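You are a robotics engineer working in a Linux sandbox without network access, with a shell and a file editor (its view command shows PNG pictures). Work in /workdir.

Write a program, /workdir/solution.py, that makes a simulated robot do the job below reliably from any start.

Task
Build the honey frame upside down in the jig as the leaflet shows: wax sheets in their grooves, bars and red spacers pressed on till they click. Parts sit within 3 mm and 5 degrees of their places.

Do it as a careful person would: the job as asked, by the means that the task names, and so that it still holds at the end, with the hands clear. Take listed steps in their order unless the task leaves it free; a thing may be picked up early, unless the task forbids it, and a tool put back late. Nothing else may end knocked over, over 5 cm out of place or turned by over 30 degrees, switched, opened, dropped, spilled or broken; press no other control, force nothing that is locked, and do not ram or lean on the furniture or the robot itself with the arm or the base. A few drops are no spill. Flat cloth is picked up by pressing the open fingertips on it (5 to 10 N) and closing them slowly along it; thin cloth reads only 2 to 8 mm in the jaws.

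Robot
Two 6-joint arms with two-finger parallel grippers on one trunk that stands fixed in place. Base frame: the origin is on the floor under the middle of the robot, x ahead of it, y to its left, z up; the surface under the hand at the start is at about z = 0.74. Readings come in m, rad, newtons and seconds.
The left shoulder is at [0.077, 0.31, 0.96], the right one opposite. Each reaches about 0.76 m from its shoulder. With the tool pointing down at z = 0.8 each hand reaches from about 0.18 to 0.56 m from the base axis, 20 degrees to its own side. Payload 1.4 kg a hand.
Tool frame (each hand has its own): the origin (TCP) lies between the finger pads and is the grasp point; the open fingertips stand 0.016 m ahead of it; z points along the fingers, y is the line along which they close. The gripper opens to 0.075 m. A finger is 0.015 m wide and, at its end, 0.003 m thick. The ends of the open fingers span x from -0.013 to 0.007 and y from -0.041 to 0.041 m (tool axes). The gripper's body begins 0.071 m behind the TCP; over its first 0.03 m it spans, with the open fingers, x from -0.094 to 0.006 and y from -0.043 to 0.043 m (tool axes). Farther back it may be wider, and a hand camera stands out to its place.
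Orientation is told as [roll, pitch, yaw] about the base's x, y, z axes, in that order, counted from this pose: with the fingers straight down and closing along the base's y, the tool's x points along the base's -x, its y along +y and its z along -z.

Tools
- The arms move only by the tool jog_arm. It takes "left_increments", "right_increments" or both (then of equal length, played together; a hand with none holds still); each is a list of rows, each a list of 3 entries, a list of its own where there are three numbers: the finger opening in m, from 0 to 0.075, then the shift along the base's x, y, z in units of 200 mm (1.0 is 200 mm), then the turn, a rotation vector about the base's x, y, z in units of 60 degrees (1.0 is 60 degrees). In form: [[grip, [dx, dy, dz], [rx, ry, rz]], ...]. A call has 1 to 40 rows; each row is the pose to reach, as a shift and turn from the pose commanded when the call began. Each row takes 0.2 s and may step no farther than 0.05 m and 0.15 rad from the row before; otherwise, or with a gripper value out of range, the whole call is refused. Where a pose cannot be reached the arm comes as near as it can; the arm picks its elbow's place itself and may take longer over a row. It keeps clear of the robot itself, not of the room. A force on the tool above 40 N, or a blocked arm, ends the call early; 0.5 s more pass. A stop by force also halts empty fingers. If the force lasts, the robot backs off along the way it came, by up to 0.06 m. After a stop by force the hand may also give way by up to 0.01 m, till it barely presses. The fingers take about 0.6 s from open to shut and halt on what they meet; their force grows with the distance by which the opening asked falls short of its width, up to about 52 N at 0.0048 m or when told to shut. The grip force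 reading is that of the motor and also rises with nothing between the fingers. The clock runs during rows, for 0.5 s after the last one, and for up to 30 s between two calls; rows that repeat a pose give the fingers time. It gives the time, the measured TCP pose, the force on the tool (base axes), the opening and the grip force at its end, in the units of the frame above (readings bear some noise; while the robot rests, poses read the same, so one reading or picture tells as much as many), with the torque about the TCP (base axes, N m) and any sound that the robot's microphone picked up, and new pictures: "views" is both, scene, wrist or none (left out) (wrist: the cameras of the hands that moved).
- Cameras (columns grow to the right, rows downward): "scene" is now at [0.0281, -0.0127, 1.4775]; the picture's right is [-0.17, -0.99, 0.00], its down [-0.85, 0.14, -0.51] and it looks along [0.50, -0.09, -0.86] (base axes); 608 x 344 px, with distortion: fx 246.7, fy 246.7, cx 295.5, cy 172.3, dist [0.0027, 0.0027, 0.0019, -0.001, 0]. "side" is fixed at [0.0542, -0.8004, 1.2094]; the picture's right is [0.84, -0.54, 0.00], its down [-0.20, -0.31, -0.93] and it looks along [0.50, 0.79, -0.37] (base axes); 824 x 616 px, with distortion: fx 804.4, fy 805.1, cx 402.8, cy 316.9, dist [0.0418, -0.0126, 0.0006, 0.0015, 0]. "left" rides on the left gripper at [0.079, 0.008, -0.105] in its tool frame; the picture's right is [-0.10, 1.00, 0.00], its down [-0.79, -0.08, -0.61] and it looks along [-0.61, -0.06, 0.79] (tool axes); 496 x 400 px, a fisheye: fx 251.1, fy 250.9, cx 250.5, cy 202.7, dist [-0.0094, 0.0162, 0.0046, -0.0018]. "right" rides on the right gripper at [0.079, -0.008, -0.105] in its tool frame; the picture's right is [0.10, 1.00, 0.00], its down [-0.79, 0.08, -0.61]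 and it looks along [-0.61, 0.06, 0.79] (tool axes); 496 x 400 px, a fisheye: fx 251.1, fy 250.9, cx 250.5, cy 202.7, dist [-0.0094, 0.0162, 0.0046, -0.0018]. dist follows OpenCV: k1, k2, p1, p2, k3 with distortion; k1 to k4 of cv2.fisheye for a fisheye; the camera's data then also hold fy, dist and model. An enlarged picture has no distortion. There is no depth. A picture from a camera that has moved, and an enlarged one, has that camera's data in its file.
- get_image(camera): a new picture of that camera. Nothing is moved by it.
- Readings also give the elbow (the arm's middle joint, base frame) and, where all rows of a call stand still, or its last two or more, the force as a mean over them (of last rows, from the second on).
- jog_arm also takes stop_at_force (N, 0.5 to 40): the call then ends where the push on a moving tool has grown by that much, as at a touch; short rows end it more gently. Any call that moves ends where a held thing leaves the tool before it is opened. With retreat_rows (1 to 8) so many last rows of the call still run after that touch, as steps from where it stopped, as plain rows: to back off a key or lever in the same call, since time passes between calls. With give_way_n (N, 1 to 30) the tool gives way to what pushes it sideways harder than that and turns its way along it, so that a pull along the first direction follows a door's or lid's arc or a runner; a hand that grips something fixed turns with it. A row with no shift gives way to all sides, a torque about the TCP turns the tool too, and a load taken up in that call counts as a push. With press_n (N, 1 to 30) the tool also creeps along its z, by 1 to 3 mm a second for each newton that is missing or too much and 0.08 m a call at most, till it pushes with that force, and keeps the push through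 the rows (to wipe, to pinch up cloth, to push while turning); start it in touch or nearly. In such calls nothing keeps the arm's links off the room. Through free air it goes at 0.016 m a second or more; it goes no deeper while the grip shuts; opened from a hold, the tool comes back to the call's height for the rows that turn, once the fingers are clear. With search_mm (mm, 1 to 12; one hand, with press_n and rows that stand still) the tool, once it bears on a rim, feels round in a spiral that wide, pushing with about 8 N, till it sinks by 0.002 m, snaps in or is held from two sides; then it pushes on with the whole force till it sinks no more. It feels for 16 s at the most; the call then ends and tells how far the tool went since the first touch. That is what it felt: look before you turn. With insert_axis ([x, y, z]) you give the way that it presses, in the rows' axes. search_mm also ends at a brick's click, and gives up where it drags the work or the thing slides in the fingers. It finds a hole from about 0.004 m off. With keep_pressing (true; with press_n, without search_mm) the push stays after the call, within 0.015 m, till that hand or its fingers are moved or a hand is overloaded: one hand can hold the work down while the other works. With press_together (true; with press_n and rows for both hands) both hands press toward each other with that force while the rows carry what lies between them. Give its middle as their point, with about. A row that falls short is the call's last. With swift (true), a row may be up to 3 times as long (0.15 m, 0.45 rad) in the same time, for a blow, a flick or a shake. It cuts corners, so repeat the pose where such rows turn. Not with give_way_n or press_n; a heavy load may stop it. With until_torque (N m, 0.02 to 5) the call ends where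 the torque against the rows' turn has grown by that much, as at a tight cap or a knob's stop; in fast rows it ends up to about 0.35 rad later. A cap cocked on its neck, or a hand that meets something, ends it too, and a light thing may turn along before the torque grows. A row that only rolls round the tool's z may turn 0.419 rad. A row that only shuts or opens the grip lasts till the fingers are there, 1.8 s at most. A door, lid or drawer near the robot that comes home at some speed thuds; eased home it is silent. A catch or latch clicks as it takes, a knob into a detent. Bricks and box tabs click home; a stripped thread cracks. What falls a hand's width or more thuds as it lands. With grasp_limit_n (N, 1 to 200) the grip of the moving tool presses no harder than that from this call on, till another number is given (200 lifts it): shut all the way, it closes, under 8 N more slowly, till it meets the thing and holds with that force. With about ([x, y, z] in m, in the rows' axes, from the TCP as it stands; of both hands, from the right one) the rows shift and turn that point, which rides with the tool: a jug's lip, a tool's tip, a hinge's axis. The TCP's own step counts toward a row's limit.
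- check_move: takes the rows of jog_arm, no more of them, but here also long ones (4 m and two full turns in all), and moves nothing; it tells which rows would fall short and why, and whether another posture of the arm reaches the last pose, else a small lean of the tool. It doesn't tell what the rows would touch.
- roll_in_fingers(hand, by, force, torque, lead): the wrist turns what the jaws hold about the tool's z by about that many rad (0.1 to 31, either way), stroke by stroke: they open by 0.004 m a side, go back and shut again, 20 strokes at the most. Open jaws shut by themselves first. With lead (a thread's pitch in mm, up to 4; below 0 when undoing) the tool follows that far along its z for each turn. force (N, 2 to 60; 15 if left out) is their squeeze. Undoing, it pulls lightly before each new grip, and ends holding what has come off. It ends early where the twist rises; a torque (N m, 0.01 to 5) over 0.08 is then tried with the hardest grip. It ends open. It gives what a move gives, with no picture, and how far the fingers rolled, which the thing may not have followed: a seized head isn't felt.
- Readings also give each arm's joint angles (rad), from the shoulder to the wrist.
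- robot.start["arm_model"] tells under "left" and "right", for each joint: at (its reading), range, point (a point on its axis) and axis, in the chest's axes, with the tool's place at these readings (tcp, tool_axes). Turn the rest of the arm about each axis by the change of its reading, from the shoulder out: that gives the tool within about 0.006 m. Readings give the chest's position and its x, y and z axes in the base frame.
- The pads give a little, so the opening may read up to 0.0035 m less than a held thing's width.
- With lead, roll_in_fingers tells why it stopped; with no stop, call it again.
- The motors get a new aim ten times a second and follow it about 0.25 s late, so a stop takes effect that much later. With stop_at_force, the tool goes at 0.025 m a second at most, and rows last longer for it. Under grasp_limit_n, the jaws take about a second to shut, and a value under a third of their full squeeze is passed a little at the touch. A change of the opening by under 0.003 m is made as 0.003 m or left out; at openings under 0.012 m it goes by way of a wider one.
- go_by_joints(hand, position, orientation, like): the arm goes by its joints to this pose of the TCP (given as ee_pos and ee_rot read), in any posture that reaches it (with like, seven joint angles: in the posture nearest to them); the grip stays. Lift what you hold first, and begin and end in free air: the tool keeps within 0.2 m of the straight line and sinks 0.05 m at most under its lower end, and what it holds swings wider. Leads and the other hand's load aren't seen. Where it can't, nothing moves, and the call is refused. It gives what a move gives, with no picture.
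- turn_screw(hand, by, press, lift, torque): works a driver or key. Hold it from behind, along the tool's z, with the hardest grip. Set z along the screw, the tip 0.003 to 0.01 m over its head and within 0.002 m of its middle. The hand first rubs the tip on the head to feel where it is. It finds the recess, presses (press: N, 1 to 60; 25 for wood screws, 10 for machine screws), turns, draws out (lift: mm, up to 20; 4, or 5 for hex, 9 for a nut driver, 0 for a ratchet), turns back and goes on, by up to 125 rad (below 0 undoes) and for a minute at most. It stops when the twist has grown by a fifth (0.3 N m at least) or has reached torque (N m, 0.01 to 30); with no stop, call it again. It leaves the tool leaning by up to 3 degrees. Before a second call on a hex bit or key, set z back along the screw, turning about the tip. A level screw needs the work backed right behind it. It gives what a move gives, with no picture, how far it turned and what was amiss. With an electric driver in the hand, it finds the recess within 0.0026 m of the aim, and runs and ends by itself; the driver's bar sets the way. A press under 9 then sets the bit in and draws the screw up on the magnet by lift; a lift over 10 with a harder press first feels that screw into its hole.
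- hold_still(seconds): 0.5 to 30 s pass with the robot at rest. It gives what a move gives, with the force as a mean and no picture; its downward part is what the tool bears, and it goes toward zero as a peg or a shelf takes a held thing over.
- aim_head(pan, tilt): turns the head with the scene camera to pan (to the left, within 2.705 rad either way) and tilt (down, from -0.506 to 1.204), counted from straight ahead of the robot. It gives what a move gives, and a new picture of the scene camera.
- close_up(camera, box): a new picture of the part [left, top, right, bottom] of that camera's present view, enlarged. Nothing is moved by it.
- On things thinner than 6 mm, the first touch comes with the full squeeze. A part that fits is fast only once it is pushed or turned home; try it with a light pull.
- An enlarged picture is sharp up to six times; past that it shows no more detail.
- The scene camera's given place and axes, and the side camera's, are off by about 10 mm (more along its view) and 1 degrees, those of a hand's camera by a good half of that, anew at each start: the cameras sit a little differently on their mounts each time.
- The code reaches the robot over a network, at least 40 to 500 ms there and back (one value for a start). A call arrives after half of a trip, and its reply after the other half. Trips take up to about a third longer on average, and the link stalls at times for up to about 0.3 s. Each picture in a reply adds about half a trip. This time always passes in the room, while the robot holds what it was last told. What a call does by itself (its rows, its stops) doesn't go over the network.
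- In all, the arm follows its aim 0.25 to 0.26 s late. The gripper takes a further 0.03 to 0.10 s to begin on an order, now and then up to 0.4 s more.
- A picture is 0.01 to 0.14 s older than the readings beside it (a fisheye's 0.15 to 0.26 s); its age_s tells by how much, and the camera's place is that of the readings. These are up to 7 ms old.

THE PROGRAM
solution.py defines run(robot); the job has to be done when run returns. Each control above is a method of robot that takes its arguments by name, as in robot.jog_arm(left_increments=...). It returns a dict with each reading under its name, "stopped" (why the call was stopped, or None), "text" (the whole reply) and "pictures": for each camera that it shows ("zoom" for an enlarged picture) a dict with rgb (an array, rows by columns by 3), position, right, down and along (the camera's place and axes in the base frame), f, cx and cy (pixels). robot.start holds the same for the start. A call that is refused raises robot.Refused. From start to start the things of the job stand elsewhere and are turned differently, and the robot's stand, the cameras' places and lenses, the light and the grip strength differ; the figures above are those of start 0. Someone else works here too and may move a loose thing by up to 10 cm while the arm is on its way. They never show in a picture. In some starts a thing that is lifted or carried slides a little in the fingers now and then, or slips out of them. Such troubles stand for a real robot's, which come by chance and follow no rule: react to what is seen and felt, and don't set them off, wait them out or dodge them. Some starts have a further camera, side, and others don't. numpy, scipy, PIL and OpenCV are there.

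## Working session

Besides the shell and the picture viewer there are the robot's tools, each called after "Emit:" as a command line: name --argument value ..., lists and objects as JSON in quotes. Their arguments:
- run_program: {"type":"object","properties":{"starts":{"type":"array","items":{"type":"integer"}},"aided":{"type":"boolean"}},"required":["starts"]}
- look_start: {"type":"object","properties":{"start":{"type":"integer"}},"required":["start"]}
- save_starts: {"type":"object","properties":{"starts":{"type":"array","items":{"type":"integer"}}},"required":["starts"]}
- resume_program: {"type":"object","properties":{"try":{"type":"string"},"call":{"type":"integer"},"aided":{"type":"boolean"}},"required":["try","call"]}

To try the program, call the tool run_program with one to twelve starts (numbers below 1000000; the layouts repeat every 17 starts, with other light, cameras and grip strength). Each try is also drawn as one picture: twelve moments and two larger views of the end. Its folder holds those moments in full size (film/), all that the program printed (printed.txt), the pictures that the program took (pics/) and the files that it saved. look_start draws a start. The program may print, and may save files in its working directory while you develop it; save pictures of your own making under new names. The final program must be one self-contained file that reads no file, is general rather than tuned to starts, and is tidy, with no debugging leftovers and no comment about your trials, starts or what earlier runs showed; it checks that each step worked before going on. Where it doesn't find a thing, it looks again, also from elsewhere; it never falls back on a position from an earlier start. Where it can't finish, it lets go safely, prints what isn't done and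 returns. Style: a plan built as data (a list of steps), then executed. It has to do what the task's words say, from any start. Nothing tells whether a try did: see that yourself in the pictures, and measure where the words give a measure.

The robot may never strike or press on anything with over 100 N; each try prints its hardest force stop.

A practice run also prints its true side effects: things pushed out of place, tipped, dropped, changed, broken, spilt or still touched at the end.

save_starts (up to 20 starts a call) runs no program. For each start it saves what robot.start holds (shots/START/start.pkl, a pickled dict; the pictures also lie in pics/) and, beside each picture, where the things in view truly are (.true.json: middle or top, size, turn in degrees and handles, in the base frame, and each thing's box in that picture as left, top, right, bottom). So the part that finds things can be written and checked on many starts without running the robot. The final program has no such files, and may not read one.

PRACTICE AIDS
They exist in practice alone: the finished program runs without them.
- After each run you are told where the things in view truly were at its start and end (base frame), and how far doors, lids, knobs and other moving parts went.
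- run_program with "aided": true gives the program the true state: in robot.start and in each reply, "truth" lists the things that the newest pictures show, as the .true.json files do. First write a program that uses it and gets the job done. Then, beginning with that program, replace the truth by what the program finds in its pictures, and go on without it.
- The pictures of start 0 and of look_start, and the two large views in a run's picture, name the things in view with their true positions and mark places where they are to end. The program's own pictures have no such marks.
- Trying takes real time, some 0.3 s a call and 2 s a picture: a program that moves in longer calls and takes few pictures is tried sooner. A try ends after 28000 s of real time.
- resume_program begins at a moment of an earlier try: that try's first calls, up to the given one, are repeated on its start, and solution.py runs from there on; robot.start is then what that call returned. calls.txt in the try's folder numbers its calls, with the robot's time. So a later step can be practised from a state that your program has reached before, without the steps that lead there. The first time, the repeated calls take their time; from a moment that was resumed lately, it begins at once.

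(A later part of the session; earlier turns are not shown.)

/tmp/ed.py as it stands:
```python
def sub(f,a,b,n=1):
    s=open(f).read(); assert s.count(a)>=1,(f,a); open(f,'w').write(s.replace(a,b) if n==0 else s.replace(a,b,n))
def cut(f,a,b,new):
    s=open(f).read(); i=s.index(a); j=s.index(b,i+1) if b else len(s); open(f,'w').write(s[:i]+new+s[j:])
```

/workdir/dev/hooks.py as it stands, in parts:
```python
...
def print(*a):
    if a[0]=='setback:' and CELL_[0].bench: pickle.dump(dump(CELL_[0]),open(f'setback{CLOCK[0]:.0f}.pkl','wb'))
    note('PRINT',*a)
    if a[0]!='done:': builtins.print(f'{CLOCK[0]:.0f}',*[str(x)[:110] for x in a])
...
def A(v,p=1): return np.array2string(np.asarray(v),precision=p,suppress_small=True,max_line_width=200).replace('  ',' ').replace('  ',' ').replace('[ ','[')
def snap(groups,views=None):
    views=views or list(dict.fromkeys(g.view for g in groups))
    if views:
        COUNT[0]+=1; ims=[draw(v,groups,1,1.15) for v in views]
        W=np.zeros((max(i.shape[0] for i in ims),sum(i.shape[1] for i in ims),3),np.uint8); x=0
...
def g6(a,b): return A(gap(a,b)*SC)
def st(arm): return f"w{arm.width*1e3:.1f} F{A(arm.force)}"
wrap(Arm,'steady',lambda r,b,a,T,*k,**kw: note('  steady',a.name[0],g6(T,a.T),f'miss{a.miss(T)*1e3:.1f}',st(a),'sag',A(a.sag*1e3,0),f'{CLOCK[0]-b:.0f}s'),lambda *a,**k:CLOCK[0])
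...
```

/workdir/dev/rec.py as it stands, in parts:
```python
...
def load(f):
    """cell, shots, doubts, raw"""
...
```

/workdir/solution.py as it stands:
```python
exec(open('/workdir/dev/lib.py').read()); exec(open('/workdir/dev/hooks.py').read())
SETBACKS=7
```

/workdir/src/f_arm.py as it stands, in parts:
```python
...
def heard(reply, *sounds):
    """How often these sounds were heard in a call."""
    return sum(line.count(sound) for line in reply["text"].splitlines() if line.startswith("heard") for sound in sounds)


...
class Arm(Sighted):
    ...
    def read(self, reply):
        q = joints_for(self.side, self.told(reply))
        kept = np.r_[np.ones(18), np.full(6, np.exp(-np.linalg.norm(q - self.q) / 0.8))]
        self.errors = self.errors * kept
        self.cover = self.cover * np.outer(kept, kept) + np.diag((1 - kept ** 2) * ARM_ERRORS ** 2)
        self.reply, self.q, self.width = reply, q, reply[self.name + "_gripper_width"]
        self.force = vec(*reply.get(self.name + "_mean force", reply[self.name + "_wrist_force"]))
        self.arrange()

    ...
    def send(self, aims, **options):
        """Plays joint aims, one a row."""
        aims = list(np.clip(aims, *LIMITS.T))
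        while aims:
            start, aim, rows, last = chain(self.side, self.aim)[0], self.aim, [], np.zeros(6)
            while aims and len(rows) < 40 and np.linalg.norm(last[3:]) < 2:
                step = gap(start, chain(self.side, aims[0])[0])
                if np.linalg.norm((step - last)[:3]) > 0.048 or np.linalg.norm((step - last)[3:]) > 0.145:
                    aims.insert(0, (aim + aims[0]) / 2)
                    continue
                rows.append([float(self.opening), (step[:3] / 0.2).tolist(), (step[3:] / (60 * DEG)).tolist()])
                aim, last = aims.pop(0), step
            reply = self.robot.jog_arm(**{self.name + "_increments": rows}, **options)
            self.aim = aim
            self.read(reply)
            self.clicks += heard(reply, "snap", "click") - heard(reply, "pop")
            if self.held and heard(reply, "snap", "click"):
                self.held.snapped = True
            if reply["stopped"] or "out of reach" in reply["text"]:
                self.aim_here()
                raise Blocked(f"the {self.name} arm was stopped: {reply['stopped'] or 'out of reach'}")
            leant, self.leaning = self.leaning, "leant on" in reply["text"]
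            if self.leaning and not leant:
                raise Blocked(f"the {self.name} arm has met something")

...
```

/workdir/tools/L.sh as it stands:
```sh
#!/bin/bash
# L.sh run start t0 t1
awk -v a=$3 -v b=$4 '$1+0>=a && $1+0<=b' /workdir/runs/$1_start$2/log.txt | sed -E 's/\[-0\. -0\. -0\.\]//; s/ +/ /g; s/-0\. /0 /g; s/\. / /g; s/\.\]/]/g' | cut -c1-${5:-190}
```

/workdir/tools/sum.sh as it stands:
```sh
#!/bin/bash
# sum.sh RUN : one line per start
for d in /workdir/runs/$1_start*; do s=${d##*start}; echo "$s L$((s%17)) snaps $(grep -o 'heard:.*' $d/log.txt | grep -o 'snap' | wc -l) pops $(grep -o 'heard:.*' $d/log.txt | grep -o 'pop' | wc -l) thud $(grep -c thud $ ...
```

```bash
cd /workdir; cat > /tmp/e2.py <<'E'
exec(open('/tmp/ed.py').read())
f='/workdir/src/f_arm.py'
sub(f,'''            self.clicks += heard(reply, "snap", "click") - heard(reply, "pop")
            if self.held and heard(reply, "snap", "click"):
                self.held.snapped = True
''','')
sub(f,'''        self.force = vec(*reply.get(self.name + "_mean force", reply[self.name + "_wrist_force"]))
''','''        self.clicks += heard(reply, "snap", "click") - heard(reply, "pop")
        if self.held and heard(reply, "snap", "click"):
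            self.held.snapped = True
''')
f='/workdir/dev/hooks.py'
sub(f,'''def st(arm): return f"w{arm.width*1e3:.1f} F{A(arm.force)}"''','''def st(arm): return f"w{arm.width*1e3:.1f} F{A(arm.reply.get(arm.name+'_mean force',arm.reply[arm.name+'_wrist_force']))}"''')
E
grep -n "\.force" src/*.py; python3 /tmp/e2.py; python3 - <<'E'
import pickle
s=pickle.load(open('/workdir/shots/0/start.pkl','rb')); print(s.keys()); print(s.get('text','')[:300])
E
bash tools/sum.sh 032; bash tools/sum.sh 028; nproc; ls -la --time-style=full-iso runs/032_start37/log.txt runs/032_start37/v001.jpg
cat > tools/build.py <<'E'
import glob,sys,ast
s=''.join(open(f).read() for f in sorted(glob.glob('/workdir/src/[a-y]_*.py')))
ast.parse(s); out=sys.argv[1] if len(sys.argv)>1 else '/workdir/solution.py'
open(out,'w').write(s); L=s.split('\n'); print(len(L),'lines, longest',max(map(len,L)),'over 120:',sum(len(l)>120 for l in L))
E
python3 tools/build.py /tmp/built.py; python3 -m pyflakes /tmp/built.py 2>&1 | head
```

```text
src/f_arm.py:122:        self.force = vec(*reply.get(self.name + "_mean force", reply[self.name + "_wrist_force"]))
dict_keys(['stopped', 'text', 'clock', 'left_ee_pos', 'left_ee_rot', 'left_wrist_force', 'left_ft_torque', 'left_gripper_width', 'left_grip_force', 'left_joint angles', 'left_elbow', 'right_ee_pos', 'right_ee_rot', 'right_wrist_force', 'right_ft_torque', 'right_gripper_width', 'right_grip_force', 'right_joint angles', 'right_elbow', 'chest position', 'chest axes', 'head pan, tilt', 'pictures', 'arm_model'])
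clock: 0.0
left_ee_pos: [0.2727, 0.4488, 0.9619]
left_ee_rot: [0.01, 0.012, 0.005]
left_wrist_force: [0.0, 0.1, 0.3]
left_ft_torque: [0.02, -0.02, -0.01]
left_gripper_width: 0.0751
left_grip_force: 0.1
left_joint angles: [-0.518, 0.101, 0.0, 1.792, 1.253, 1.585, -0.513]
left_elbow: [0.101, 0.323, 1.
35 L1 snaps 6 pops 2 thud 2 done 7 setb 3 via 0 repress 5 noroute 0 leant 0 purch 6 7 9 10 10 29 40 4 6  2376.6 END cpu 279
37 L3 snaps 7 pops 1 thud 0 done 9 setb 0 via 1 repress 2 noroute 6 leant 0 purch 7 10 10 4 26 35 3 5 6 6  1333.9 END cpu 111
38 L4 snaps 2 pops 0 thud 0 done 3 setb 2 via 0 repress 0 noroute 1 leant 0 purch 7 10 10 11  1101.4 END cpu 130
40 L6 snaps 6 pops 0 thud 0 done 9 setb 0 via 1 repress 1 noroute 5 leant 0 purch 4 10 4 4 26 37 3 4 6 5  1233.0 END cpu 104
43 L9 snaps 6 pops 0 thud 0 done 9 setb 0 via 1 repress 0 noroute 3 leant 0 purch 7 10 10 4 24 37 4 6 5 5  1091.0 END cpu 95
44 L10 snaps 7 pops 1 thud 0 done 9 setb 0 via 1 repress 0 noroute 0 leant 0 purch 7 10 10 10 38 37 4 6 5 5  1101.7 END cpu 91
34 L0 snaps 6 pops 0 thud 0 done 9 setb 0 via 1 repress 1 noroute 2 leant 0 purch 6 10 10 10 26 35 4 7 7 6  1085.0 END cpu 89
35 L1 snaps 0 pops 0 thud 0 done 1 setb 7 via 4 repress 0 noroute 12 leant 0 purch 6   517.5 END cpu 174
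36 L2 snaps 6 pops 0 thud 0 done 9 setb 0 via 1 repress 0 noroute 3 leant 0 purch 7 10 10 10 26 36 4 6 5 7  1043.0 END cpu 79
37 L3 snaps 6 pops 0 thud 0 done 10 setb 2 via 1 repress 1 noroute 2 leant 0 purch 7 10 6 4 10 4 25 35 3 7 6 6  1273.4 END cpu 114
38 L4 snaps 9 pops 3 thud 0 done 9 setb 2 via 0 repress 4 noroute 6 leant 0 purch 7 10 10 11 22 38 4 7 6  1236.0 END cpu 103
39 L5 snaps 6 pops 0 thud 0 done 9 setb 1 via 2 repress 1 noroute 3 leant 0 purch 7 4 4 3 22 37 3 6 6 6  1068.8 END cpu 145
40 L6 snaps 5 pops 0 thud 1 done 8 setb 7 via 1 repress 1 noroute 3 leant 0 purch 7 10 9 3 23 37 4 7 5 5  2291.2 END cpu 362
41 L7 snaps 6 pops 0 thud 0 done 9 setb 1 via 1 repress 0 noroute 4 leant 0 purch 7 10 10 4 27 35 4 6 5 6   950.5 END cpu 85
42 L8 snaps 6 pops 0 thud 1 done 9 setb 2 via 2 repress 1 noroute 0 leant 0 purch 7 10 10 10 26 39 4 6 5 5 7 7  1405.9 END cpu 130
43 L9 snaps 6 pops 0 thud 0 done 9 setb 4 via 1 repress 0 noroute 0 leant 0 purch 7 10 10 3 4 23 37 4 5 7 6  1404.9 END cpu 120
44 L10 snaps 1 pops 0 thud 0 done 2 setb 7 via 0 repress 1 noroute 0 leant 0 purch 5 11 10   693.2 END cpu 247
45 L11 snaps 6 pops 0 thud 0 done 9 setb 0 via 1 repress 2 noroute 1 leant 0 purch 7 10 4 4 35 28 4 6 6 5  1020.9 END cpu 83
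2
-rw-r--r-- 1 agent agent 42706 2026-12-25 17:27:18.907667640 +0000 runs/032_start37/log.txt
-rw-r--r-- 1 agent agent 42661 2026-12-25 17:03:58.381180745 +0000 runs/032_start37/v001.jpg
2082 lines, longest 144 over 120: 50
python3.13: No module named pyflakes
```

Emit:
run_program --starts '[46,47,48,49,50,51,52,53,54,55,56,57]' --aided true

```text
start 46: the program ran to its end; ended at 1039 s after 477 calls; force stops 0; side effects: none; picture: runs/033_start46/film.png
truly, at the start (base frame, m): grooved top bar middle [0.554, -0.047, 0.748], turned -92.0 degrees; wax foundation sheet middle [0.451, -0.385, 0.804], turned -90.0 degrees; wax foundation sheet middle [0.509, -0.385, 0.804], turned -90.0 degrees; side bar middle [0.54, 0.355, 0.816], turned -90.0 degrees; side bar middle [0.54, 0.305, 0.816], turned -90.0 degrees; side bar middle [0.54, 0.255, 0.816], turned -90.0 degrees; thin bottom bar middle [0.605, -0.029, 0.755], turned -90.0 degrees; frame spacer middle [0.605, 0.353, 0.747], turned 30.0 degrees; frame spacer middle [0.393, -0.042, 0.747], turned 34.0 degrees
truly, at the end (base frame, m): grooved top bar middle [0.465, -0.03, 0.768], turned -90.0 degrees; wax foundation sheet middle [0.464, 0.056, 0.83], turned 90.0 degrees; wax foundation sheet middle [0.466, -0.116, 0.83], turned 90.0 degrees; side bar middle [0.464, 0.144, 0.83], turned -90.0 degrees; side bar middle [0.465, -0.03, 0.83], turned -90.0 degrees; side bar middle [0.466, -0.203, 0.83], turned -90.0 degrees; thin bottom bar middle [0.465, -0.03, 0.895], turned -90.0 degrees; frame spacer middle [0.466, -0.22, 0.768], turned -90.0 degrees; frame spacer middle [0.464, 0.161, 0.768], turned -90.0 degrees

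start 47: the program ran to its end; ended at 179 s after 87 calls; force stops 0; side effects: none; picture: runs/033_start47/film.png
truly, at the start (base frame, m): grooved top bar middle [0.548, -0.041, 0.748], turned -88.0 degrees; wax foundation sheet middle [0.451, -0.385, 0.804], turned -90.0 degrees; wax foundation sheet middle [0.509, -0.385, 0.804], turned -90.0 degrees; side bar middle [0.54, 0.355, 0.816], turned -90.0 degrees; side bar middle [0.54, 0.305, 0.816], turned -90.0 degrees; side bar middle [0.54, 0.255, 0.816], turned -90.0 degrees; thin bottom bar middle [0.605, -0.03, 0.755], turned -90.0 degrees; frame spacer middle [0.362, 0.201, 0.747], turned 65.0 degrees; frame spacer middle [0.47, 0.308, 0.747], turned 29.0 degrees
truly, at the end (base frame, m): grooved top bar middle [0.569, -0.033, 0.748], turned -94.0 degrees; wax foundation sheet middle [0.451, -0.385, 0.804], turned -90.0 degrees; wax foundation sheet middle [0.509, -0.385, 0.804], turned -90.0 degrees; side bar middle [0.54, 0.355, 0.816], turned -90.0 degrees; side bar middle [0.54, 0.305, 0.816], turned -90.0 degrees; side bar middle [0.54, 0.255, 0.816], turned -90.0 degrees; thin bottom bar middle [0.605, -0.03, 0.755], turned -90.0 degrees; frame spacer middle [0.362, 0.201, 0.747], turned 65.0 degrees; frame spacer middle [0.47, 0.308, 0.747], turned 29.0 degrees
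119 setback: the right arm was stopped: stopped in row 11 (right hand): the held thing left the tool; the commanded pose is
130 setback: no hand can bring the top bar to its place
140 setback: no hand can bring the top bar to its place
148 setback: no hand can bring the top bar to its place
155 setback: no hand can bring the top bar to its place
163 setback: no hand can bring the top bar to its place
171 setback: no hand can bring the top bar to its place
179 NOT DONE: lay the top bar in the jig, groove up
179 NOT DONE: press on the right side bar
179 NOT DONE: press on the middle side bar
179 NOT DONE: press on the left side bar
179 NOT DONE: slide the left wax sheet into its grooves
179 NOT DONE: slide the right wax sheet into its grooves
179 NOT DONE: press on the bottom bar
179 NOT DONE: press on the left spacer
179 NOT DONE: press on the right spacer

start 48: the program ran to its end; ended at 1290 s after 568 calls; force stops 0; side effects: none; picture: runs/033_start48/film.png
truly, at the start (base frame, m): grooved top bar middle [0.332, -0.112, 0.748], turned 66.0 degrees; wax foundation sheet middle [0.451, -0.435, 0.804], turned -90.0 degrees; wax foundation sheet middle [0.509, -0.435, 0.804], turned -90.0 degrees; side bar middle [0.54, 0.305, 0.816], turned -90.0 degrees; side bar middle [0.54, 0.255, 0.816], turned -90.0 degrees; side bar middle [0.54, 0.205, 0.816], turned -90.0 degrees; thin bottom bar middle [0.547, -0.061, 0.745], turned -97.0 degrees; frame spacer middle [0.413, 0.204, 0.747], turned 144.0 degrees; frame spacer middle [0.392, 0.319, 0.747], turned -160.0 degrees
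truly, at the end (base frame, m): grooved top bar middle [0.465, -0.08, 0.768], turned 90.0 degrees; wax foundation sheet middle [0.465, 0.007, 0.83], turned 90.0 degrees; wax foundation sheet middle [0.465, -0.167, 0.83], turned 90.0 degrees; side bar middle [0.465, 0.094, 0.83], turned -90.0 degrees; side bar middle [0.465, -0.08, 0.83], turned -91.0 degrees; side bar middle [0.464, -0.253, 0.83], turned -89.0 degrees; thin bottom bar middle [0.465, -0.08, 0.895], turned -90.0 degrees; frame spacer middle [0.465, 0.111, 0.768], turned 92.0 degrees; frame spacer middle [0.464, -0.27, 0.768], turned -91.0 degrees
1128 setback: the spacer is not seen where it should be

start 49: the program ran to its end; ended at 1165 s after 510 calls; force stops 0; side effects: none; picture: runs/033_start49/film.png
truly, at the start (base frame, m): grooved top bar middle [0.542, 0.034, 0.748], turned -87.0 degrees; wax foundation sheet middle [0.451, -0.285, 0.804], turned -90.0 degrees; wax foundation sheet middle [0.509, -0.285, 0.804], turned -90.0 degrees; side bar middle [0.54, 0.455, 0.816], turned -90.0 degrees; side bar middle [0.54, 0.405, 0.816], turned -90.0 degrees; side bar middle [0.54, 0.355, 0.816], turned -90.0 degrees; thin bottom bar middle [0.605, 0.07, 0.755], turned -90.0 degrees; frame spacer middle [0.656, 0.322, 0.747], turned -36.0 degrees; frame spacer middle [0.322, 0.105, 0.747], turned -118.0 degrees
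truly, at the end (base frame, m): grooved top bar middle [0.465, 0.07, 0.768], turned -90.0 degrees; wax foundation sheet middle [0.465, 0.157, 0.83], turned -90.0 degrees; wax foundation sheet middle [0.465, -0.016, 0.83], turned -90.0 degrees; side bar middle [0.464, 0.244, 0.83], turned -90.0 degrees; side bar middle [0.465, 0.07, 0.83], turned -89.0 degrees; side bar middle [0.466, -0.103, 0.83], turned -89.0 degrees; thin bottom bar middle [0.465, 0.07, 0.895], turned -90.0 degrees; frame spacer middle [0.466, -0.12, 0.768], turned -91.0 degrees; frame spacer middle [0.464, 0.261, 0.768], turned 90.0 degrees

start 50: the program ran to its end; ended at 1469 s after 574 calls; force stops 0; side effects: none; picture: runs/033_start50/film.png
truly, at the start (base frame, m): grooved top bar middle [0.561, -0.062, 0.748], turned -89.0 degrees; wax foundation sheet middle [0.451, -0.385, 0.804], turned -90.0 degrees; wax foundation sheet middle [0.509, -0.385, 0.804], turned -90.0 degrees; side bar middle [0.54, 0.355, 0.816], turned -90.0 degrees; side bar middle [0.54, 0.305, 0.816], turned -90.0 degrees; side bar middle [0.54, 0.255, 0.816], turned -90.0 degrees; thin bottom bar middle [0.63, -0.016, 0.745], turned -90.0 degrees; frame spacer middle [0.608, 0.282, 0.747], turned -35.0 degrees; frame spacer middle [0.341, 0.076, 0.747], turned 111.0 degrees
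truly, at the end (base frame, m): grooved top bar middle [0.465, -0.03, 0.768], turned -90.0 degrees; wax foundation sheet middle [0.464, 0.056, 0.83], turned 90.0 degrees; wax foundation sheet middle [0.465, -0.117, 0.83], turned 90.0 degrees; side bar middle [0.464, 0.143, 0.83], turned -90.0 degrees; side bar middle [0.465, -0.03, 0.83], turned -90.0 degrees; side bar middle [0.466, -0.204, 0.83], turned -90.0 degrees; thin bottom bar middle [0.465, -0.03, 0.895], turned -90.0 degrees; frame spacer middle [0.466, -0.221, 0.768], turned 90.0 degrees; frame spacer middle [0.464, 0.16, 0.768], turned 90.0 degrees

start 51: the program ran to its end; ended at 1238 s after 497 calls; force stops 0; side effects: none; picture: runs/033_start51/film.png
truly, at the start (base frame, m): grooved top bar middle [0.647, -0.207, 0.748], turned 87.0 degrees; wax foundation sheet middle [0.451, -0.385, 0.804], turned -90.0 degrees; wax foundation sheet middle [0.509, -0.385, 0.804], turned -90.0 degrees; side bar middle [0.54, 0.355, 0.816], turned -90.0 degrees; side bar middle [0.54, 0.305, 0.816], turned -90.0 degrees; side bar middle [0.54, 0.255, 0.816], turned -90.0 degrees; thin bottom bar middle [0.605, -0.03, 0.755], turned -90.0 degrees; frame spacer middle [0.467, 0.312, 0.747], turned -122.0 degrees; frame spacer middle [0.537, 0.109, 0.747], turned -24.0 degrees
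truly, at the end (base frame, m): grooved top bar middle [0.465, -0.029, 0.768], turned 90.0 degrees; wax foundation sheet middle [0.465, 0.058, 0.83], turned 90.0 degrees; wax foundation sheet middle [0.464, -0.117, 0.83], turned 90.0 degrees; side bar middle [0.465, 0.144, 0.83], turned -90.0 degrees; side bar middle [0.465, -0.029, 0.83], turned -91.0 degrees; side bar middle [0.465, -0.203, 0.83], turned -91.0 degrees; thin bottom bar middle [0.465, -0.029, 0.895], turned -90.0 degrees; frame spacer middle [0.465, 0.161, 0.768], turned 91.0 degrees; frame spacer middle [0.465, -0.22, 0.768], turned 89.0 degrees

start 52: the program ran to its end; ended at 2343 s after 1041 calls; force stops 0; side effects: none; picture: runs/033_start52/film.png
truly, at the start (base frame, m): grooved top bar middle [0.556, -0.136, 0.748], turned -86.0 degrees; wax foundation sheet middle [0.451, -0.435, 0.804], turned -90.0 degrees; wax foundation sheet middle [0.509, -0.435, 0.804], turned -90.0 degrees; side bar middle [0.54, 0.305, 0.816], turned -90.0 degrees; side bar middle [0.54, 0.255, 0.816], turned -90.0 degrees; side bar middle [0.54, 0.205, 0.816], turned -90.0 degrees; thin bottom bar middle [0.653, -0.107, 0.745], turned -103.0 degrees; frame spacer middle [0.62, 0.275, 0.747], turned 95.0 degrees; frame spacer middle [0.296, 0.083, 0.747], turned -70.0 degrees
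truly, at the end (base frame, m): grooved top bar middle [0.465, -0.08, 0.768], turned -90.0 degrees; wax foundation sheet middle [0.465, 0.006, 0.83], turned 90.0 degrees; wax foundation sheet middle [0.465, -0.167, 0.83], turned 90.0 degrees; side bar middle [0.464, 0.094, 0.83], turned -91.0 degrees; side bar middle [0.465, -0.08, 0.83], turned -89.0 degrees; side bar middle [0.466, -0.253, 0.83], turned -90.0 degrees; thin bottom bar middle [0.465, -0.08, 0.895], turned -90.0 degrees; frame spacer middle [0.466, -0.27, 0.768], turned -91.0 degrees; frame spacer middle [0.464, 0.111, 0.768], turned 90.0 degrees

start 53: the program ran to its end; ended at 1184 s after 499 calls; force stops 0; side effects: none; picture: runs/033_start53/film.png
truly, at the start (base frame, m): grooved top bar middle [0.555, 0.039, 0.748], turned -85.0 degrees; wax foundation sheet middle [0.451, -0.335, 0.804], turned -90.0 degrees; wax foundation sheet middle [0.509, -0.335, 0.804], turned -90.0 degrees; side bar middle [0.54, 0.405, 0.816], turned -90.0 degrees; side bar middle [0.54, 0.355, 0.816], turned -90.0 degrees; side bar middle [0.54, 0.305, 0.816], turned -90.0 degrees; thin bottom bar middle [0.605, 0.02, 0.755], turned -90.0 degrees; frame spacer middle [0.388, 0.475, 0.747], turned 145.0 degrees; frame spacer middle [0.301, 0.297, 0.747], turned -119.0 degrees
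truly, at the end (base frame, m): grooved top bar middle [0.465, 0.02, 0.768], turned -90.0 degrees; wax foundation sheet middle [0.465, 0.107, 0.83], turned 90.0 degrees; wax foundation sheet middle [0.465, -0.066, 0.83], turned 90.0 degrees; side bar middle [0.464, 0.193, 0.83], turned -89.0 degrees; side bar middle [0.465, 0.02, 0.83], turned -90.0 degrees; side bar middle [0.466, -0.154, 0.83], turned -89.0 degrees; thin bottom bar middle [0.465, 0.02, 0.895], turned -90.0 degrees; frame spacer middle [0.466, -0.171, 0.768], turned -90.0 degrees; frame spacer middle [0.464, 0.21, 0.768], turned 90.0 degrees

start 54: the program ran to its end; ended at 1299 s after 534 calls; force stops 0; side effects: none; picture: runs/033_start54/film.png
truly, at the start (base frame, m): grooved top bar middle [0.557, -0.016, 0.748], turned -89.0 degrees; wax foundation sheet middle [0.451, -0.385, 0.804], turned -90.0 degrees; wax foundation sheet middle [0.509, -0.385, 0.804], turned -90.0 degrees; side bar middle [0.54, 0.355, 0.816], turned -90.0 degrees; side bar middle [0.54, 0.305, 0.816], turned -90.0 degrees; side bar middle [0.54, 0.255, 0.816], turned -90.0 degrees; thin bottom bar middle [0.606, -0.028, 0.755], turned -90.0 degrees; frame spacer middle [0.708, 0.239, 0.747], turned 55.0 degrees; frame spacer middle [0.524, 0.411, 0.747], turned -75.0 degrees
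truly, at the end (base frame, m): grooved top bar middle [0.465, -0.03, 0.768], turned -90.0 degrees; wax foundation sheet middle [0.465, 0.056, 0.83], turned 90.0 degrees; wax foundation sheet middle [0.464, -0.116, 0.83], turned 90.0 degrees; side bar middle [0.464, 0.144, 0.83], turned -90.0 degrees; side bar middle [0.465, -0.03, 0.83], turned -90.0 degrees; side bar middle [0.465, -0.203, 0.83], turned -90.0 degrees; thin bottom bar middle [0.465, -0.03, 0.895], turned -90.0 degrees; frame spacer middle [0.465, -0.22, 0.768], turned 89.0 degrees; frame spacer middle [0.464, 0.161, 0.768], turned -90.0 degrees

start 55: the program ran to its end; ended at 1323 s after 593 calls; force stops 0; side effects: none; picture: runs/033_start55/film.png
truly, at the start (base frame, m): grooved top bar middle [0.528, -0.006, 0.748], turned -90.0 degrees; wax foundation sheet middle [0.451, -0.385, 0.804], turned -90.0 degrees; wax foundation sheet middle [0.509, -0.385, 0.804], turned -90.0 degrees; side bar middle [0.54, 0.355, 0.816], turned -90.0 degrees; side bar middle [0.54, 0.305, 0.816], turned -90.0 degrees; side bar middle [0.54, 0.255, 0.816], turned -90.0 degrees; thin bottom bar middle [0.607, -0.049, 0.755], turned -92.0 degrees; frame spacer middle [0.262, 0.22, 0.747], turned -15.0 degrees; frame spacer middle [0.333, 0.132, 0.747], turned -41.0 degrees
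truly, at the end (base frame, m): grooved top bar middle [0.465, -0.03, 0.768], turned -90.0 degrees; wax foundation sheet middle [0.465, 0.057, 0.83], turned 90.0 degrees; wax foundation sheet middle [0.466, -0.116, 0.83], turned 90.0 degrees; side bar middle [0.464, 0.143, 0.83], turned -89.0 degrees; side bar middle [0.465, -0.03, 0.83], turned -90.0 degrees; side bar middle [0.466, -0.204, 0.83], turned -90.0 degrees; thin bottom bar middle [0.465, -0.03, 0.895], turned -90.0 degrees; frame spacer middle [0.464, 0.16, 0.768], turned 92.0 degrees; frame spacer middle [0.466, -0.221, 0.768], turned 90.0 degrees
1027 setback: the right arm was stopped: out of reach
1084 setback: the right arm was stopped: out of reach

start 56: the program ran to its end; ended at 1445 s after 534 calls; force stops 0; side effects: none; picture: runs/033_start56/film.png
truly, at the start (base frame, m): grooved top bar middle [0.548, 0.095, 0.748], turned -88.0 degrees; wax foundation sheet middle [0.451, -0.285, 0.804], turned -90.0 degrees; wax foundation sheet middle [0.509, -0.285, 0.804], turned -90.0 degrees; side bar middle [0.54, 0.455, 0.816], turned -90.0 degrees; side bar middle [0.54, 0.405, 0.816], turned -90.0 degrees; side bar middle [0.54, 0.355, 0.816], turned -90.0 degrees; thin bottom bar middle [0.609, 0.058, 0.755], turned -91.0 degrees; frame spacer middle [0.449, 0.403, 0.747], turned -82.0 degrees; frame spacer middle [0.397, 0.252, 0.747], turned -130.0 degrees; mini feeder lid middle [0.29, -0.795, 0.753], turned -90.0 degrees
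truly, at the end (base frame, m): grooved top bar middle [0.465, 0.07, 0.768], turned -90.0 degrees; wax foundation sheet middle [0.465, 0.157, 0.83], turned -90.0 degrees; wax foundation sheet middle [0.465, -0.017, 0.83], turned -90.0 degrees; side bar middle [0.464, 0.244, 0.83], turned -90.0 degrees; side bar middle [0.465, 0.07, 0.83], turned -90.0 degrees; side bar middle [0.466, -0.103, 0.83], turned 90.0 degrees; thin bottom bar middle [0.465, 0.07, 0.895], turned -90.0 degrees; frame spacer middle [0.466, -0.12, 0.768], turned 90.0 degrees; frame spacer middle [0.464, 0.261, 0.768], turned 91.0 degrees
324 setback: the side bar does not sit in its place

start 57: the program ran to its end; ended at 1112 s after 527 calls; force stops 0; side effects: none; picture: runs/033_start57/film.png
truly, at the start (base frame, m): grooved top bar middle [0.682, 0.025, 0.748], turned 91.0 degrees; wax foundation sheet middle [0.451, -0.385, 0.804], turned -90.0 degrees; wax foundation sheet middle [0.509, -0.385, 0.804], turned -90.0 degrees; side bar middle [0.54, 0.355, 0.816], turned -90.0 degrees; side bar middle [0.54, 0.305, 0.816], turned -90.0 degrees; side bar middle [0.54, 0.255, 0.816], turned -90.0 degrees; thin bottom bar middle [0.632, -0.05, 0.745], turned -89.0 degrees; frame spacer middle [0.577, 0.169, 0.747], turned 157.0 degrees; frame spacer middle [0.395, 0.005, 0.747], turned -5.0 degrees
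truly, at the end (base frame, m): grooved top bar middle [0.465, -0.03, 0.768], turned 90.0 degrees; wax foundation sheet middle [0.465, 0.056, 0.83], turned 90.0 degrees; wax foundation sheet middle [0.465, -0.116, 0.83], turned 90.0 degrees; side bar middle [0.466, 0.144, 0.83], turned -89.0 degrees; side bar middle [0.465, -0.03, 0.83], turned 90.0 degrees; side bar middle [0.465, -0.203, 0.83], turned -90.0 degrees; thin bottom bar middle [0.465, -0.03, 0.895], turned -90.0 degrees; frame spacer middle [0.465, -0.22, 0.768], turned -90.0 degrees; frame spacer middle [0.466, 0.161, 0.768], turned -90.0 degrees
```

```bash
cd /workdir; bash tools/sum.sh 033; python3 /tmp/t7.py side 033 | cut -c1-200
```

```text
46 L12 snaps 6 pops 0 thud 0 done 9 setb 0 via 1 repress 0 noroute 4 leant 0 purch 8 10 10 4 28 37 4 5 5 7  1038.9 END cpu 84
47 L13 snaps 0 pops 0 thud 0 done 0 setb 7 via 0 repress 0 noroute 0 leant 0 purch 6   179.0 END cpu 40
48 L14 snaps 6 pops 0 thud 0 done 9 setb 1 via 1 repress 0 noroute 1 leant 0 purch 7 10 10 10 26 36 4 6 4 6  1289.7 END cpu 146
49 L15 snaps 8 pops 2 thud 1 done 9 setb 0 via 2 repress 0 noroute 1 leant 0 purch 7 10 10 4 32 40 4 6 6 5  1165.1 END cpu 105
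50 L16 snaps 6 pops 0 thud 0 done 9 setb 0 via 1 repress 2 noroute 1 leant 0 purch 7 10 10 11 24 35 4 5 5 6  1468.4 END cpu 98
51 L0 snaps 6 pops 0 thud 0 done 9 setb 0 via 1 repress 0 noroute 0 leant 0 purch 7 10 10 10 25 39 3 6 4 5  1237.8 END cpu 124
52 L1 snaps 8 pops 2 thud 0 done 9 setb 0 via 1 repress 21 noroute 1 leant 0 purch 7 11 10 10 26 35 4 5 7 5  2343.0 END cpu 191
53 L2 snaps 6 pops 0 thud 0 done 9 setb 0 via 1 repress 0 noroute 1 leant 0 purch 7 10 10 11 23 36 4 6 6 6  1184.1 END cpu 73
54 L3 snaps 6 pops 0 thud 0 done 9 setb 0 via 1 repress 0 noroute 1 leant 0 purch 7 10 10 10 30 34 4 5 6 6  1298.4 END cpu 102
55 L4 snaps 6 pops 0 thud 0 done 9 setb 2 via 1 repress 1 noroute 2 leant 0 purch 7 10 10 10 24 37 3 6 7 5  1322.8 END cpu 101
56 L5 snaps 6 pops 0 thud 0 done 9 setb 1 via 1 repress 0 noroute 2 leant 0 purch 7 3 10 10 3 22 36 4 5 5 5  1444.8 END cpu 116
57 L6 snaps 6 pops 0 thud 0 done 9 setb 0 via 1 repress 0 noroute 3 leant 0 purch 4 10 3 4 23 36 3 5 5 5  1112.0 END cpu 99
033_46 -174 lt80 -2,-1,26* -1,1,28* -1,1,24 0,-2,22 1,-1,22 ok
033_46    0 lt25 0,2,30* -1,-1,28* -1,0,24 1,0,21 ok
033_46  174 lt0 0,5,30* -1,-1,30* 0,-1,27 -1,0,21 ok
033_48 -174 rt80 -2,-5,32* -1,-1,32* -2,0,25 0,0,21 1,0,22 ok
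033_48    0 lt45 0,3,35* -1,-5,36* FAIL
033_48    0 lt45 -2,3,35* -3,-2,32* -1,0,32 -1,0,32 -1,0,31* -1,0,31** FAIL
033_48    0 lt45 -1,2,31* -2,-1,28* 1,-1,26 1,-1,21 2,-1,21 ok
033_48  174 lt15 -3,5,33* -2,-1,28* -1,0,26 0,0,21 0,0,21 ok
033_49 -174 lt55 -2,-4,32* -1,1,32* -2,0,24 2,-1,22 1,-1,22 ok
033_49    0 lt20 -2,2,33* -1,0,28* -1,0,28 0,1,22 0,0,21 ok
033_49  174 lt20 -1,2,30* 0,-1,28* -1,0,26 0,0,22 0,1,21 ok
033_50 -174 lt80 -2,-2,32* 0,1,32* -2,0,30 2,1,25 1,0,22 1,0,22 ok
033_50    0 lt30 0,2,36* -1,-5,35* FAIL
033_50    0 lt30 -1,2,36* -1,-2,33* 0,0,27 -1,-1,21 0,-1,22 ok
033_50  174 lt15 -2,5,30* -1,-2,32* -1,-1,28 0,0,23 0,0,20 ok
033_51 -174 lt85 -1,-2,30* -1,2,26* -1,2,26 -1,0,23 0,0,22 1,0,22 ok
033_51    0 lt40 -1,2,33* -3,0,32* -1,0,32 0,0,28 1,0,22 1,-1,22 ok
033_51  174 lt15 -2,5,32* -2,-2,33* -2,0,25 0,1,21 0,1,22 ok
033_52 -174 lt80 -2,-3,29* -1,1,26* 0,1,21 0,-2,23 ok
033_52    0 lt45 -2,2,32* -4,-1,32* -1,1,32 -1,1,31 -2,0,31* -2,0,30** FAIL
033_52    0 lt45 -3,0,30* -2,-1,28* -1,-1,28 1,0,22 1,0,21 ok
033_52  174 lt15 -2,4,31* -3,-1,31* -2,-1,27 -1,0,21 0,0,22 ok
033_53 -174 lt65 0,-1,30* 0,1,29* -1,0,25 2,0,23 1,0,23 0,0,22* ok
033_53    0 lt25 0,2,30* 0,-1,34* 0,1,28 0,0,24 0,0,21 ok
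033_53  174 lt15 -3,5,32* -1,-1,31* -2,0,29 -1,1,25 -1,0,21 ok
033_54 -174 lt80 0,1,28* 0,2,28* 0,1,25 0,-2,22 1,0,22 ok
033_54    0 lt30 -1,2,29* -2,-1,28* -1,-1,27 0,-1,23 1,-1,22 1,-1,22 ok
033_54  174 lt15 -1,4,30* 0,-2,33* 0,0,28 0,0,21 0,0,22 ok
033_55 -174 lt85 -2,-2,32* 0,1,33* -2,2,25 0,1,22 0,1,22 ok
033_55 -174 lt85 1,0,21 ?
033_55    0 lt30 1,2,31* -2,-1,28* 0,0,25 0,0,21 1,0,21 ok
033_55  174 lt15 -2,5,32* -3,-2,31* 0,-1,29 -1,0,22 0,0,21 0,-1,21 ok
033_56 -174 lt45 -3,-2,32* -1,2,32* -2,3,26 -1,2,23 -1,2,23 -1,2,23* -2,2,22** ok
033_56 -174 rt11 -1,-5,30* -1,1,31* -2,0,29 -2,-1,22 -1,0,21 ok
033_56    0 lt15 -1,1,32* -2,-1,31* -1,-1,27 0,0,21 -1,-1,21 ok
033_56  174 lt15 -2,3,30* -1,-1,31* 0,1,27 0,1,21 0,1,21 ok
033_57 -174 lt80 -1,0,29* 0,1,27* 0,1,26 0,0,22 2,0,24 0,-1,22* ok
033_57    0 lt30 0,4,35* -2,-1,30* -1,0,28 0,0,23 -1,0,21 ok
033_57  174 lt5 0,3,30* 0,-2,33* 0,-2,28 1,0,22 1,-1,21 ok
```

```bash
cd /workdir; bash tools/L.sh 033 47 85 140 260
```

```text
 85.7 steady r [0.6 -1 -0.6 -0.1 0 -0.1] miss1.2 w43.7 F[3.4 1.6 1 ] sag [1 -1 1 0 2 0] 6s
 85.7 v007 r:0.90/81 d1.4 r:0.88/104 d1.4 s:0.89/136 d0.5 s:0.84/198 d0.5 s:0.82/178 d0.5 | top bar 0.77 0.83/507 [82.8 -11.1 0.4 0 -0.1 1.5] mv0.0 f4 t0.7
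 90.0 slide r [-0.5 -0.3 1.2 -0.1 0.1 0 ] miss0.7 w43.7 F[-1.2 -0.5 1.8]
 97.4 steady r [0.6 0.7 2.4 0 -0.2 0.1] miss1.2 w43.7 F[-1.4 -0.2 0.1] sag [1 -1 1 -3 1 -2] 7s
 100.6 slide r [1.4 -0.4 -1.6 -0.3 -0.4 -0.5] miss1.6 w35.7 F[3.9 0.4 5.9]
 104.1 slide r [-2 -3.6 -1.8 -0.8 0.4 -0.2] miss4.2 w29.7 F[-9.1 -3.2 3.5]
 106.1 jaws r 0 w21.6 F[1.5 0.3 4.1] 32.9
 106.1 == grasp done TRUE [82 -11 8] yaw -89.0 tilt 0 est [82.8 -11.1 8.4]
 108.7 slide r [-4.7 -1.9 -6.9 -0.6 1 0 ] miss6.1 w21.6 F[-5.7 -2.6 -1.8]
 111.0 slide r [-0.6 -0.9 -4.5 -0.2 0.3 -0.2] miss1.9 w21.6 F[3.9 1.7 -0.3]
 111.0 v008 r:0.87/49 d0.5 s:0.84/93 d0.7 s:0.84/151 d0.7 s:0.84/128 d0.7 | top bar 0.80 0.84/454 [84.6 -9.4 21 -0.3 0.4 1.6] mv2.9 f4 t0.6
 111.0 == lift done purchase 6.8 TRUE [85 -9 29] yaw -88.0 tilt 1 est [84.7 -9.4 29 ]
 111.0 off r goal [0 0 10] 18 28
 111.0 off r start [0 0 10] 20 30
 114.8 slide r [-1.4 -1 -3.9 -0.3 0.4 -0.1] miss2.3 w21.6 F[-0.2 0.3 -1.3]
 118.5 >> stopped in row 11 (right hand): the held thing left the tool; the commanded pose is now the measured one
 119.4 aim_here r [-1 0 -1 1 0 1]
 119.4 PRINT setback: the right arm was stopped: stopped in row 11 (right hand): the held thing left the tool; the commanded pose is now the measured one
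 120.7 jaws l 20 w20.2 F[-0.2 -0.1 0.1] 0.1
 122.0 jaws r 0 w0.0 F[0.9 0.1 0.2] 41.8
 129.2 travel r 1 [-0.32 -0.25 0.34 -0.34 0 0 ] [-2 -5 -2 -2 4 3] w0.0 F[2.2 -0.2 1.3]
 130.2 aim_here r [2 1 0 -1 0 -0]
 130.2 find top bar scene v009 [104 -3.2 16.1 6.2 179.9 0 ] TRUE [104 -3 8] yaw -94.0 tilt 180 est [104 -3.2 8.1] | 0.47/11@[104,-3,9]u1 0.90/81@[104,-3,8]u-1 0.40/-2@[102,-3,11]u0 t1
 130.2 PRINT setback: no hand can bring the top bar to its place
 138.4 jaws l 20 w20.2 F[0 0 0.1] 0.0
 139.7 jaws r 0 w0.0 F[0.1 0.4 -0.1] 42.1
 139.7 PRINT setback: no hand can bring the top bar to its place
```

```bash
cd /workdir; for d in runs/0[1-3]*_start*; do [ -f $d/log.txt ] || continue; awk -v d=$d '/#####/{p=$3" "$4} /== grasp done/{g=$1} />> .*held thing left/{print d, $1, p, "since grasp", $1-g, "last:", last} /== |  travel|  slide|  part|steady/{last=$2" "$3}' $d/log.txt; done | cut -c1-150; echo; for d in runs/0[1-3]*_start*; do [ -f $d/log.txt ] && echo "$d $(grep -c 'grasp done' $d/log.txt)"; done | awk '{n++; s+=$2} END{print n, s}'
```

```text
runs/021_start0 97.4 top bar since grasp 6.7 last: == lift
runs/021_start6 198.9 top bar since grasp 22.2 last: travel r
runs/024_start6 87.4 top bar since grasp 2.2 last: == grasp
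runs/026_start33 115.5 top bar since grasp 9.7 last: == lift
runs/028_start42 1204.7 spacer SEAT since grasp 13.7 last: == lift
runs/032_start35 101.9 top bar since grasp 6.4 last: == lift
runs/033_start47 118.5 top bar since grasp 12.4 last: slide r

78 566
```

```bash
cd /workdir; grep -E "PRINT|###|heard|>>|== press" runs/033_start52/log.txt | sed 's/ \+/ /g' | cut -c1-150 | sed -n 1,200p | awk 'NR>20' | head -90
```

```text
 921.6 >> heard: snap
 925.7 == press done clicks 4 TRUE [0. 1. 155.] yaw -90.0 tilt 92 est [0.3 0.4 155.3]
 929.6 PRINT done: press on the bottom bar
 929.6 ##### spacer SEAT [0. 190.3 20.4 0. 0. 0. ] l0.99@[0,0,12] w37 t30 k0 t0.8
1051.5 == press done clicks 4 TRUE [1. 190. 29.] yaw 91.0 tilt 1 est [-0.6 188.6 29. ]
1056.6 ### press spacer [0. 0. 14.8] poke l0.69@[-1,-2,22] w0 t15 k9
1097.2 == press done clicks 4 
1100.1 ### press spacer [0. 0. 10.] l1.82@[0,0,12] w37 t30 k0
1139.8 >> heard: snap
1143.9 >> heard: pop
1143.9 == press done clicks 4 TRUE [0. 190. 29.] yaw 90.0 tilt 0 est [-0.5 189.5 29.1]
1148.1 PRINT done: press on the left spacer
1148.1 ### press spacer [0. 0. 14.8] poke l0.71@[-2,-3,22] w0 t15 k0
1193.4 == press done clicks 4 
1195.8 ### press spacer [0. 0. 10.] l2.18@[0,0,12] w37 t25 k1
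1236.6 == press done clicks 4 TRUE [0. 190. 29.] yaw 91.0 tilt 1 est [-0.4 189.3 30. ]
1240.6 ### press side bar [0. 0. 0.] l0.45@[0,0,80] w22 t15 k0
1288.7 == press done clicks 4 TRUE [0. 173. 90.] yaw -91.0 tilt 0 est [-0.6 173.4 89.4]
1294.8 ### press side bar [0. 0. 0.] r0.47@[0,0,80] w22 t15 k0
1345.2 == press done clicks 4 TRUE [0. 0. 90.] yaw -89.0 tilt 0 est [-0.1 -0.5 89.5]
1351.6 ### press bottom bar [0. 0. 0.] r0.83@[0,-20,4] w10 t25 k0
1400.9 == press done clicks 4 TRUE [-1. 0. 155.] yaw -90.0 tilt 92 est [-0.7 -0.4 155.1]
1405.4 ### press bottom bar [0. -173. 0.] r0.64@[0,-154,7] w10 t10 k0
1445.2 == press done clicks 4 TRUE [-1. -1. 155.] yaw -90.0 tilt 92 est [-1. -1.6 154.6]
1449.5 ### press bottom bar [0. 173. 0.] l0.94@[0,154,4] w10 t20 k0
1505.1 == press done clicks 4 TRUE [-3. 0. 155.] yaw -90.0 tilt 91 est [-3.8 -0.8 157.2]
1509.3 ### press side bar [0. 0. 0.] r0.32@[0,0,126] w22 t5 k0
1554.9 == press done clicks 4 TRUE [0. -174. 90.] yaw -90.0 tilt 0 est [0.8 -174.2 90.4]
1559.2 ##### spacer via [-90. 0. 0. 0. 0. 30.] l0.03@[0,0,10] w20 t30 k0 t5.6
1628.4 ##### spacer SEAT [0. -190.3 20.4 0. 0. 0. ] r0.31@[0,0,12] w37 t35 k0 t0.4
1762.3 >> heard: snap
1776.7 == press done clicks 5 TRUE [0. -190. 28.] yaw -91.0 tilt 0 est [0.1 -190.4 28. ]
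1781.1 ### press spacer [0. 0. 14.8] poke r0.59@[-1,2,22] w0 t15 k9
1825.7 == press done clicks 5 
1828.2 ### press spacer [0. 0. 10.] r0.58@[0,0,12] w37 t35 k0
1872.8 == press done clicks 5 TRUE [0. -190. 28.] yaw -91.0 tilt 0 est [-0.2 -189.8 27.7]
1876.9 PRINT done: press on the right spacer
1876.9 ### press spacer [0. 0. 14.8] poke r0.59@[-1,2,21] w0 t15 k15
1916.6 == press done clicks 5 
1919.1 ### press spacer [0. 0. 10.] r1.08@[0,0,13] w37 t35 k0
1959.5 == press done clicks 5 TRUE [-1. -190. 28.] yaw -91.0 tilt 0 est [0.6 -190.4 26.3]
1963.6 ### press side bar [0. 0. 0.] r0.33@[0,0,100] w22 t5 k0
2010.1 == press done clicks 5 TRUE [-1. -173. 90.] yaw -90.0 tilt 0 est [0.7 -173.6 89.8]
2015.7 ### press side bar [0. 0. 0.] r0.48@[0,0,100] w22 t20 k0
2053.5 == press done clicks 5 TRUE [0. 0. 90.] yaw -90.0 tilt 0 est [0.4 -0.3 89.4]
2058.8 ### press bottom bar [0. 0. 0.] r1.02@[0,20,8] w10 t25 k0
2100.5 == press done clicks 5 TRUE [-1. 0. 155.] yaw -90.0 tilt 92 est [-0.6 1. 154.5]
2104.6 ### press bottom bar [0. -173. 0.] r0.68@[0,-154,7] w10 t5 k0
2164.0 == press done clicks 5 TRUE [-2. 0. 155.] yaw -90.0 tilt 91 est [-0.7 0.2 153.8]
2167.9 ### press bottom bar [0. 173. 0.] l1.45@[0,154,8] w10 t20 k0
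2225.5 == press done clicks 5 TRUE [-3. 0. 155.] yaw -90.0 tilt 91 est [-4. -0.3 156.1]
2229.7 ### press side bar [0. 0. 0.] l0.47@[0,0,100] w22 t15 k0
2272.2 == press done clicks 5 TRUE [-1. 174. 90.] yaw -91.0 tilt 0 est [-0.4 172.5 89.8]
2277.3 ### press spacer [0. 0. 14.8] poke l0.73@[-2,-3,22] w0 t25 k21
2320.6 >> heard: snap
2324.1 == press done clicks 6 
```

```bash
cd /workdir; bash tools/L.sh 033 52 985 1056 170 | grep -v " v[0-9][0-9][0-9] "; echo ...; bash tools/L.sh 033 52 1118 1148 170; grep -n "heard" runs/033_start52/log.txt runs/033_start49/log.txt | cut -c1-100
```

```text
 992.6 travel r 2 [1.18 0.73 0.1 -1.42 -0.94 -0.82] [0 -4 5 -7 3 1] w22.7 F[0.1 -1.7 1.2]
 997.0 slide l [-1.3 0 0 -0.1 0 -0.1] miss1.4 w36.5 F[-2.8 0.2 1.6]
1001.9 steady l [-1 0.5 -1.1 0.3 0 0.1] miss1.2 w36.5 F[-0.8 -0.2 -1.1] sag [1 -3 -4 1 -2 -2] 5s
1014.0 steady l [-0.7 1.1 1.5 -0.2 0 0 ] miss1.4 w36.5 F[-1.4 -0.6 0 ] sag [-2 -2 -5 0 1 1] 12s
1016.3 part [-1 188.9 29.1 0.2 -0.5 180 ] w36.5 F[0.6 -0.3 -0.4]
1018.6 part [-2 190.2 21.7 0.4 -0.2 179.9] w36.5 F[-2.3 -0.3 1 ]
1020.6 part [-0.7 189.6 21.2 0.1 -0.2 -180 ] w36.5 F[-3 -0.3 -0.5]
1020.6 == put done purchase 6.5 TRUE [0 190 29] yaw 90.0 tilt 1 est [-0.7 189.6 28.6]
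1030.5 travel r 2 [-0.32 -0.25 0.34 -0.34 0 0 ] [1 -10 5 -5 -4 -2] w22.7 F[1 0.7 -0.5]
1031.4 aim_here r [1 0 0 0 -2 1]
1033.4 slide l [-1.1 0.3 -3.1 0.5 0.8 0.6] miss1.8 w36.5 F[1.8 -0.1 5.6] push 7
1035.7 slide l [-2.8 0.9 -4.7 0.7 1.7 1 ] miss4.0 w36.5 F[3.6 -1.3 8.4] push 13
1038.3 slide l [-3.1 1 -6.4 0.8 1.9 1.3] miss4.7 w36.5 F[2.6 -0.4 11.9] push 17
1041.0 slide l [-4.9 2.1 -8.5 0.9 2.4 1.5] miss7.1 w36.5 F[3.9 -0.8 14.7] push 21
1043.8 slide l [-5.6 0.9 -8.9 1 2.5 1.4] miss7.4 w36.5 F[2 -0.9 16.6] push 23
1047.5 slide l [-4.5 2.4 -9.2 0.9 2.6 1.6] miss7.1 w36.5 F[4 -1.4 16.5] push 23
1051.5 == press done clicks 4 TRUE [1 190 29] yaw 91.0 tilt 1 est [-0.6 188.6 29 ]
1053.7 jaws l 50 w50.5 F[-2 0.2 0.3] 0.0
...
1121.2 steady l [1.3 -0.2 0 -0.1 -0.3 -0.2] miss1.3 w58.6 F[1.4 -0.1 -0.5] sag [-1 -4 0 0 0 1] 7s
1123.3 jaws l 0 w36.5 F[0.5 0.3 0.1] 35.6
1123.3 == grasp done TRUE [0 190 29] yaw 90.0 tilt 0 est [0.4 190 29.5]
1123.3 v062 l:0.82/57 d0.5 s:0.66/220 d0.1 | spacer 0.65 0.78/43 [-0.2 190 21.2 -0.9 0.5 -180 ] mv1.0 f4 t0.3
1126.2 slide l [-1.4 1.2 -2.9 0.4 0.9 0.6] miss2.5 w36.5 F[2.1 -0.5 4.8] push 7
1128.4 slide l [-2.4 1.2 -5.3 0.5 1.3 1.1] miss3.8 w36.5 F[4.4 0.1 9.5] push 13
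1130.9 slide l [-3.4 0.9 -6.7 0.7 1.8 1.5] miss5.1 w36.5 F[-0.6 -0.9 11.1] push 17
1133.5 slide l [-3 2.6 -8.1 0.8 2.1 1.7] miss5.9 w36.5 F[3.3 -0.4 14 ] push 21
1136.2 slide l [-5.3 2.4 -9.6 0.9 2.6 1.6] miss7.8 w36.5 F[2.9 -0.4 17.3] push 23
1139.8 >> heard: snap
1139.8 slide l [-6.2 1.9 -10.7 0.9 2.8 1.8] miss8.7 w36.5 F[2.4 -0.1 17.2] push 23
1143.9 >> heard: pop
1143.9 == press done clicks 4 TRUE [0 190 29] yaw 90.0 tilt 0 est [-0.5 189.5 29.1]
1145.4 jaws l 50 w50.5 F[-0.8 -0.1 -0.1] 0.1
runs/033_start52/log.txt:105: 306.2    >> heard: snap
runs/033_start52/log.txt:158: 432.2    >> heard: snap
runs/033_start52/log.txt:202: 531.6    >> heard: snap
runs/033_start52/log.txt:345: 914.7    >> heard: snap, pop
runs/033_start52/log.txt:349: 921.6    >> heard: snap
runs/033_start52/log.txt:442:1139.8    >> heard: snap
runs/033_start52/log.txt:444:1143.9    >> heard: pop
runs/033_start52/log.txt:713:1762.3    >> heard: snap
runs/033_start52/log.txt:977:2320.6    >> heard: snap
runs/033_start49/log.txt:107: 268.8    >> heard: snap
runs/033_start49/log.txt:149: 371.6    >> heard: snap
runs/033_start49/log.txt:191: 467.1    >> heard: snap
runs/033_start49/log.txt:247: 606.5    >> heard: pop
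runs/033_start49/log.txt:249: 608.8    >> heard: snap
runs/033_start49/log.txt:252: 610.2    >> heard: thud
runs/033_start49/log.txt:339: 824.0    >> heard: snap, pop
runs/033_start49/log.txt:344: 835.0    >> heard: snap
runs/033_start49/log.txt:380: 928.0    >> heard: snap
runs/033_start49/log.txt:452:1140.0    >> heard: snap
```

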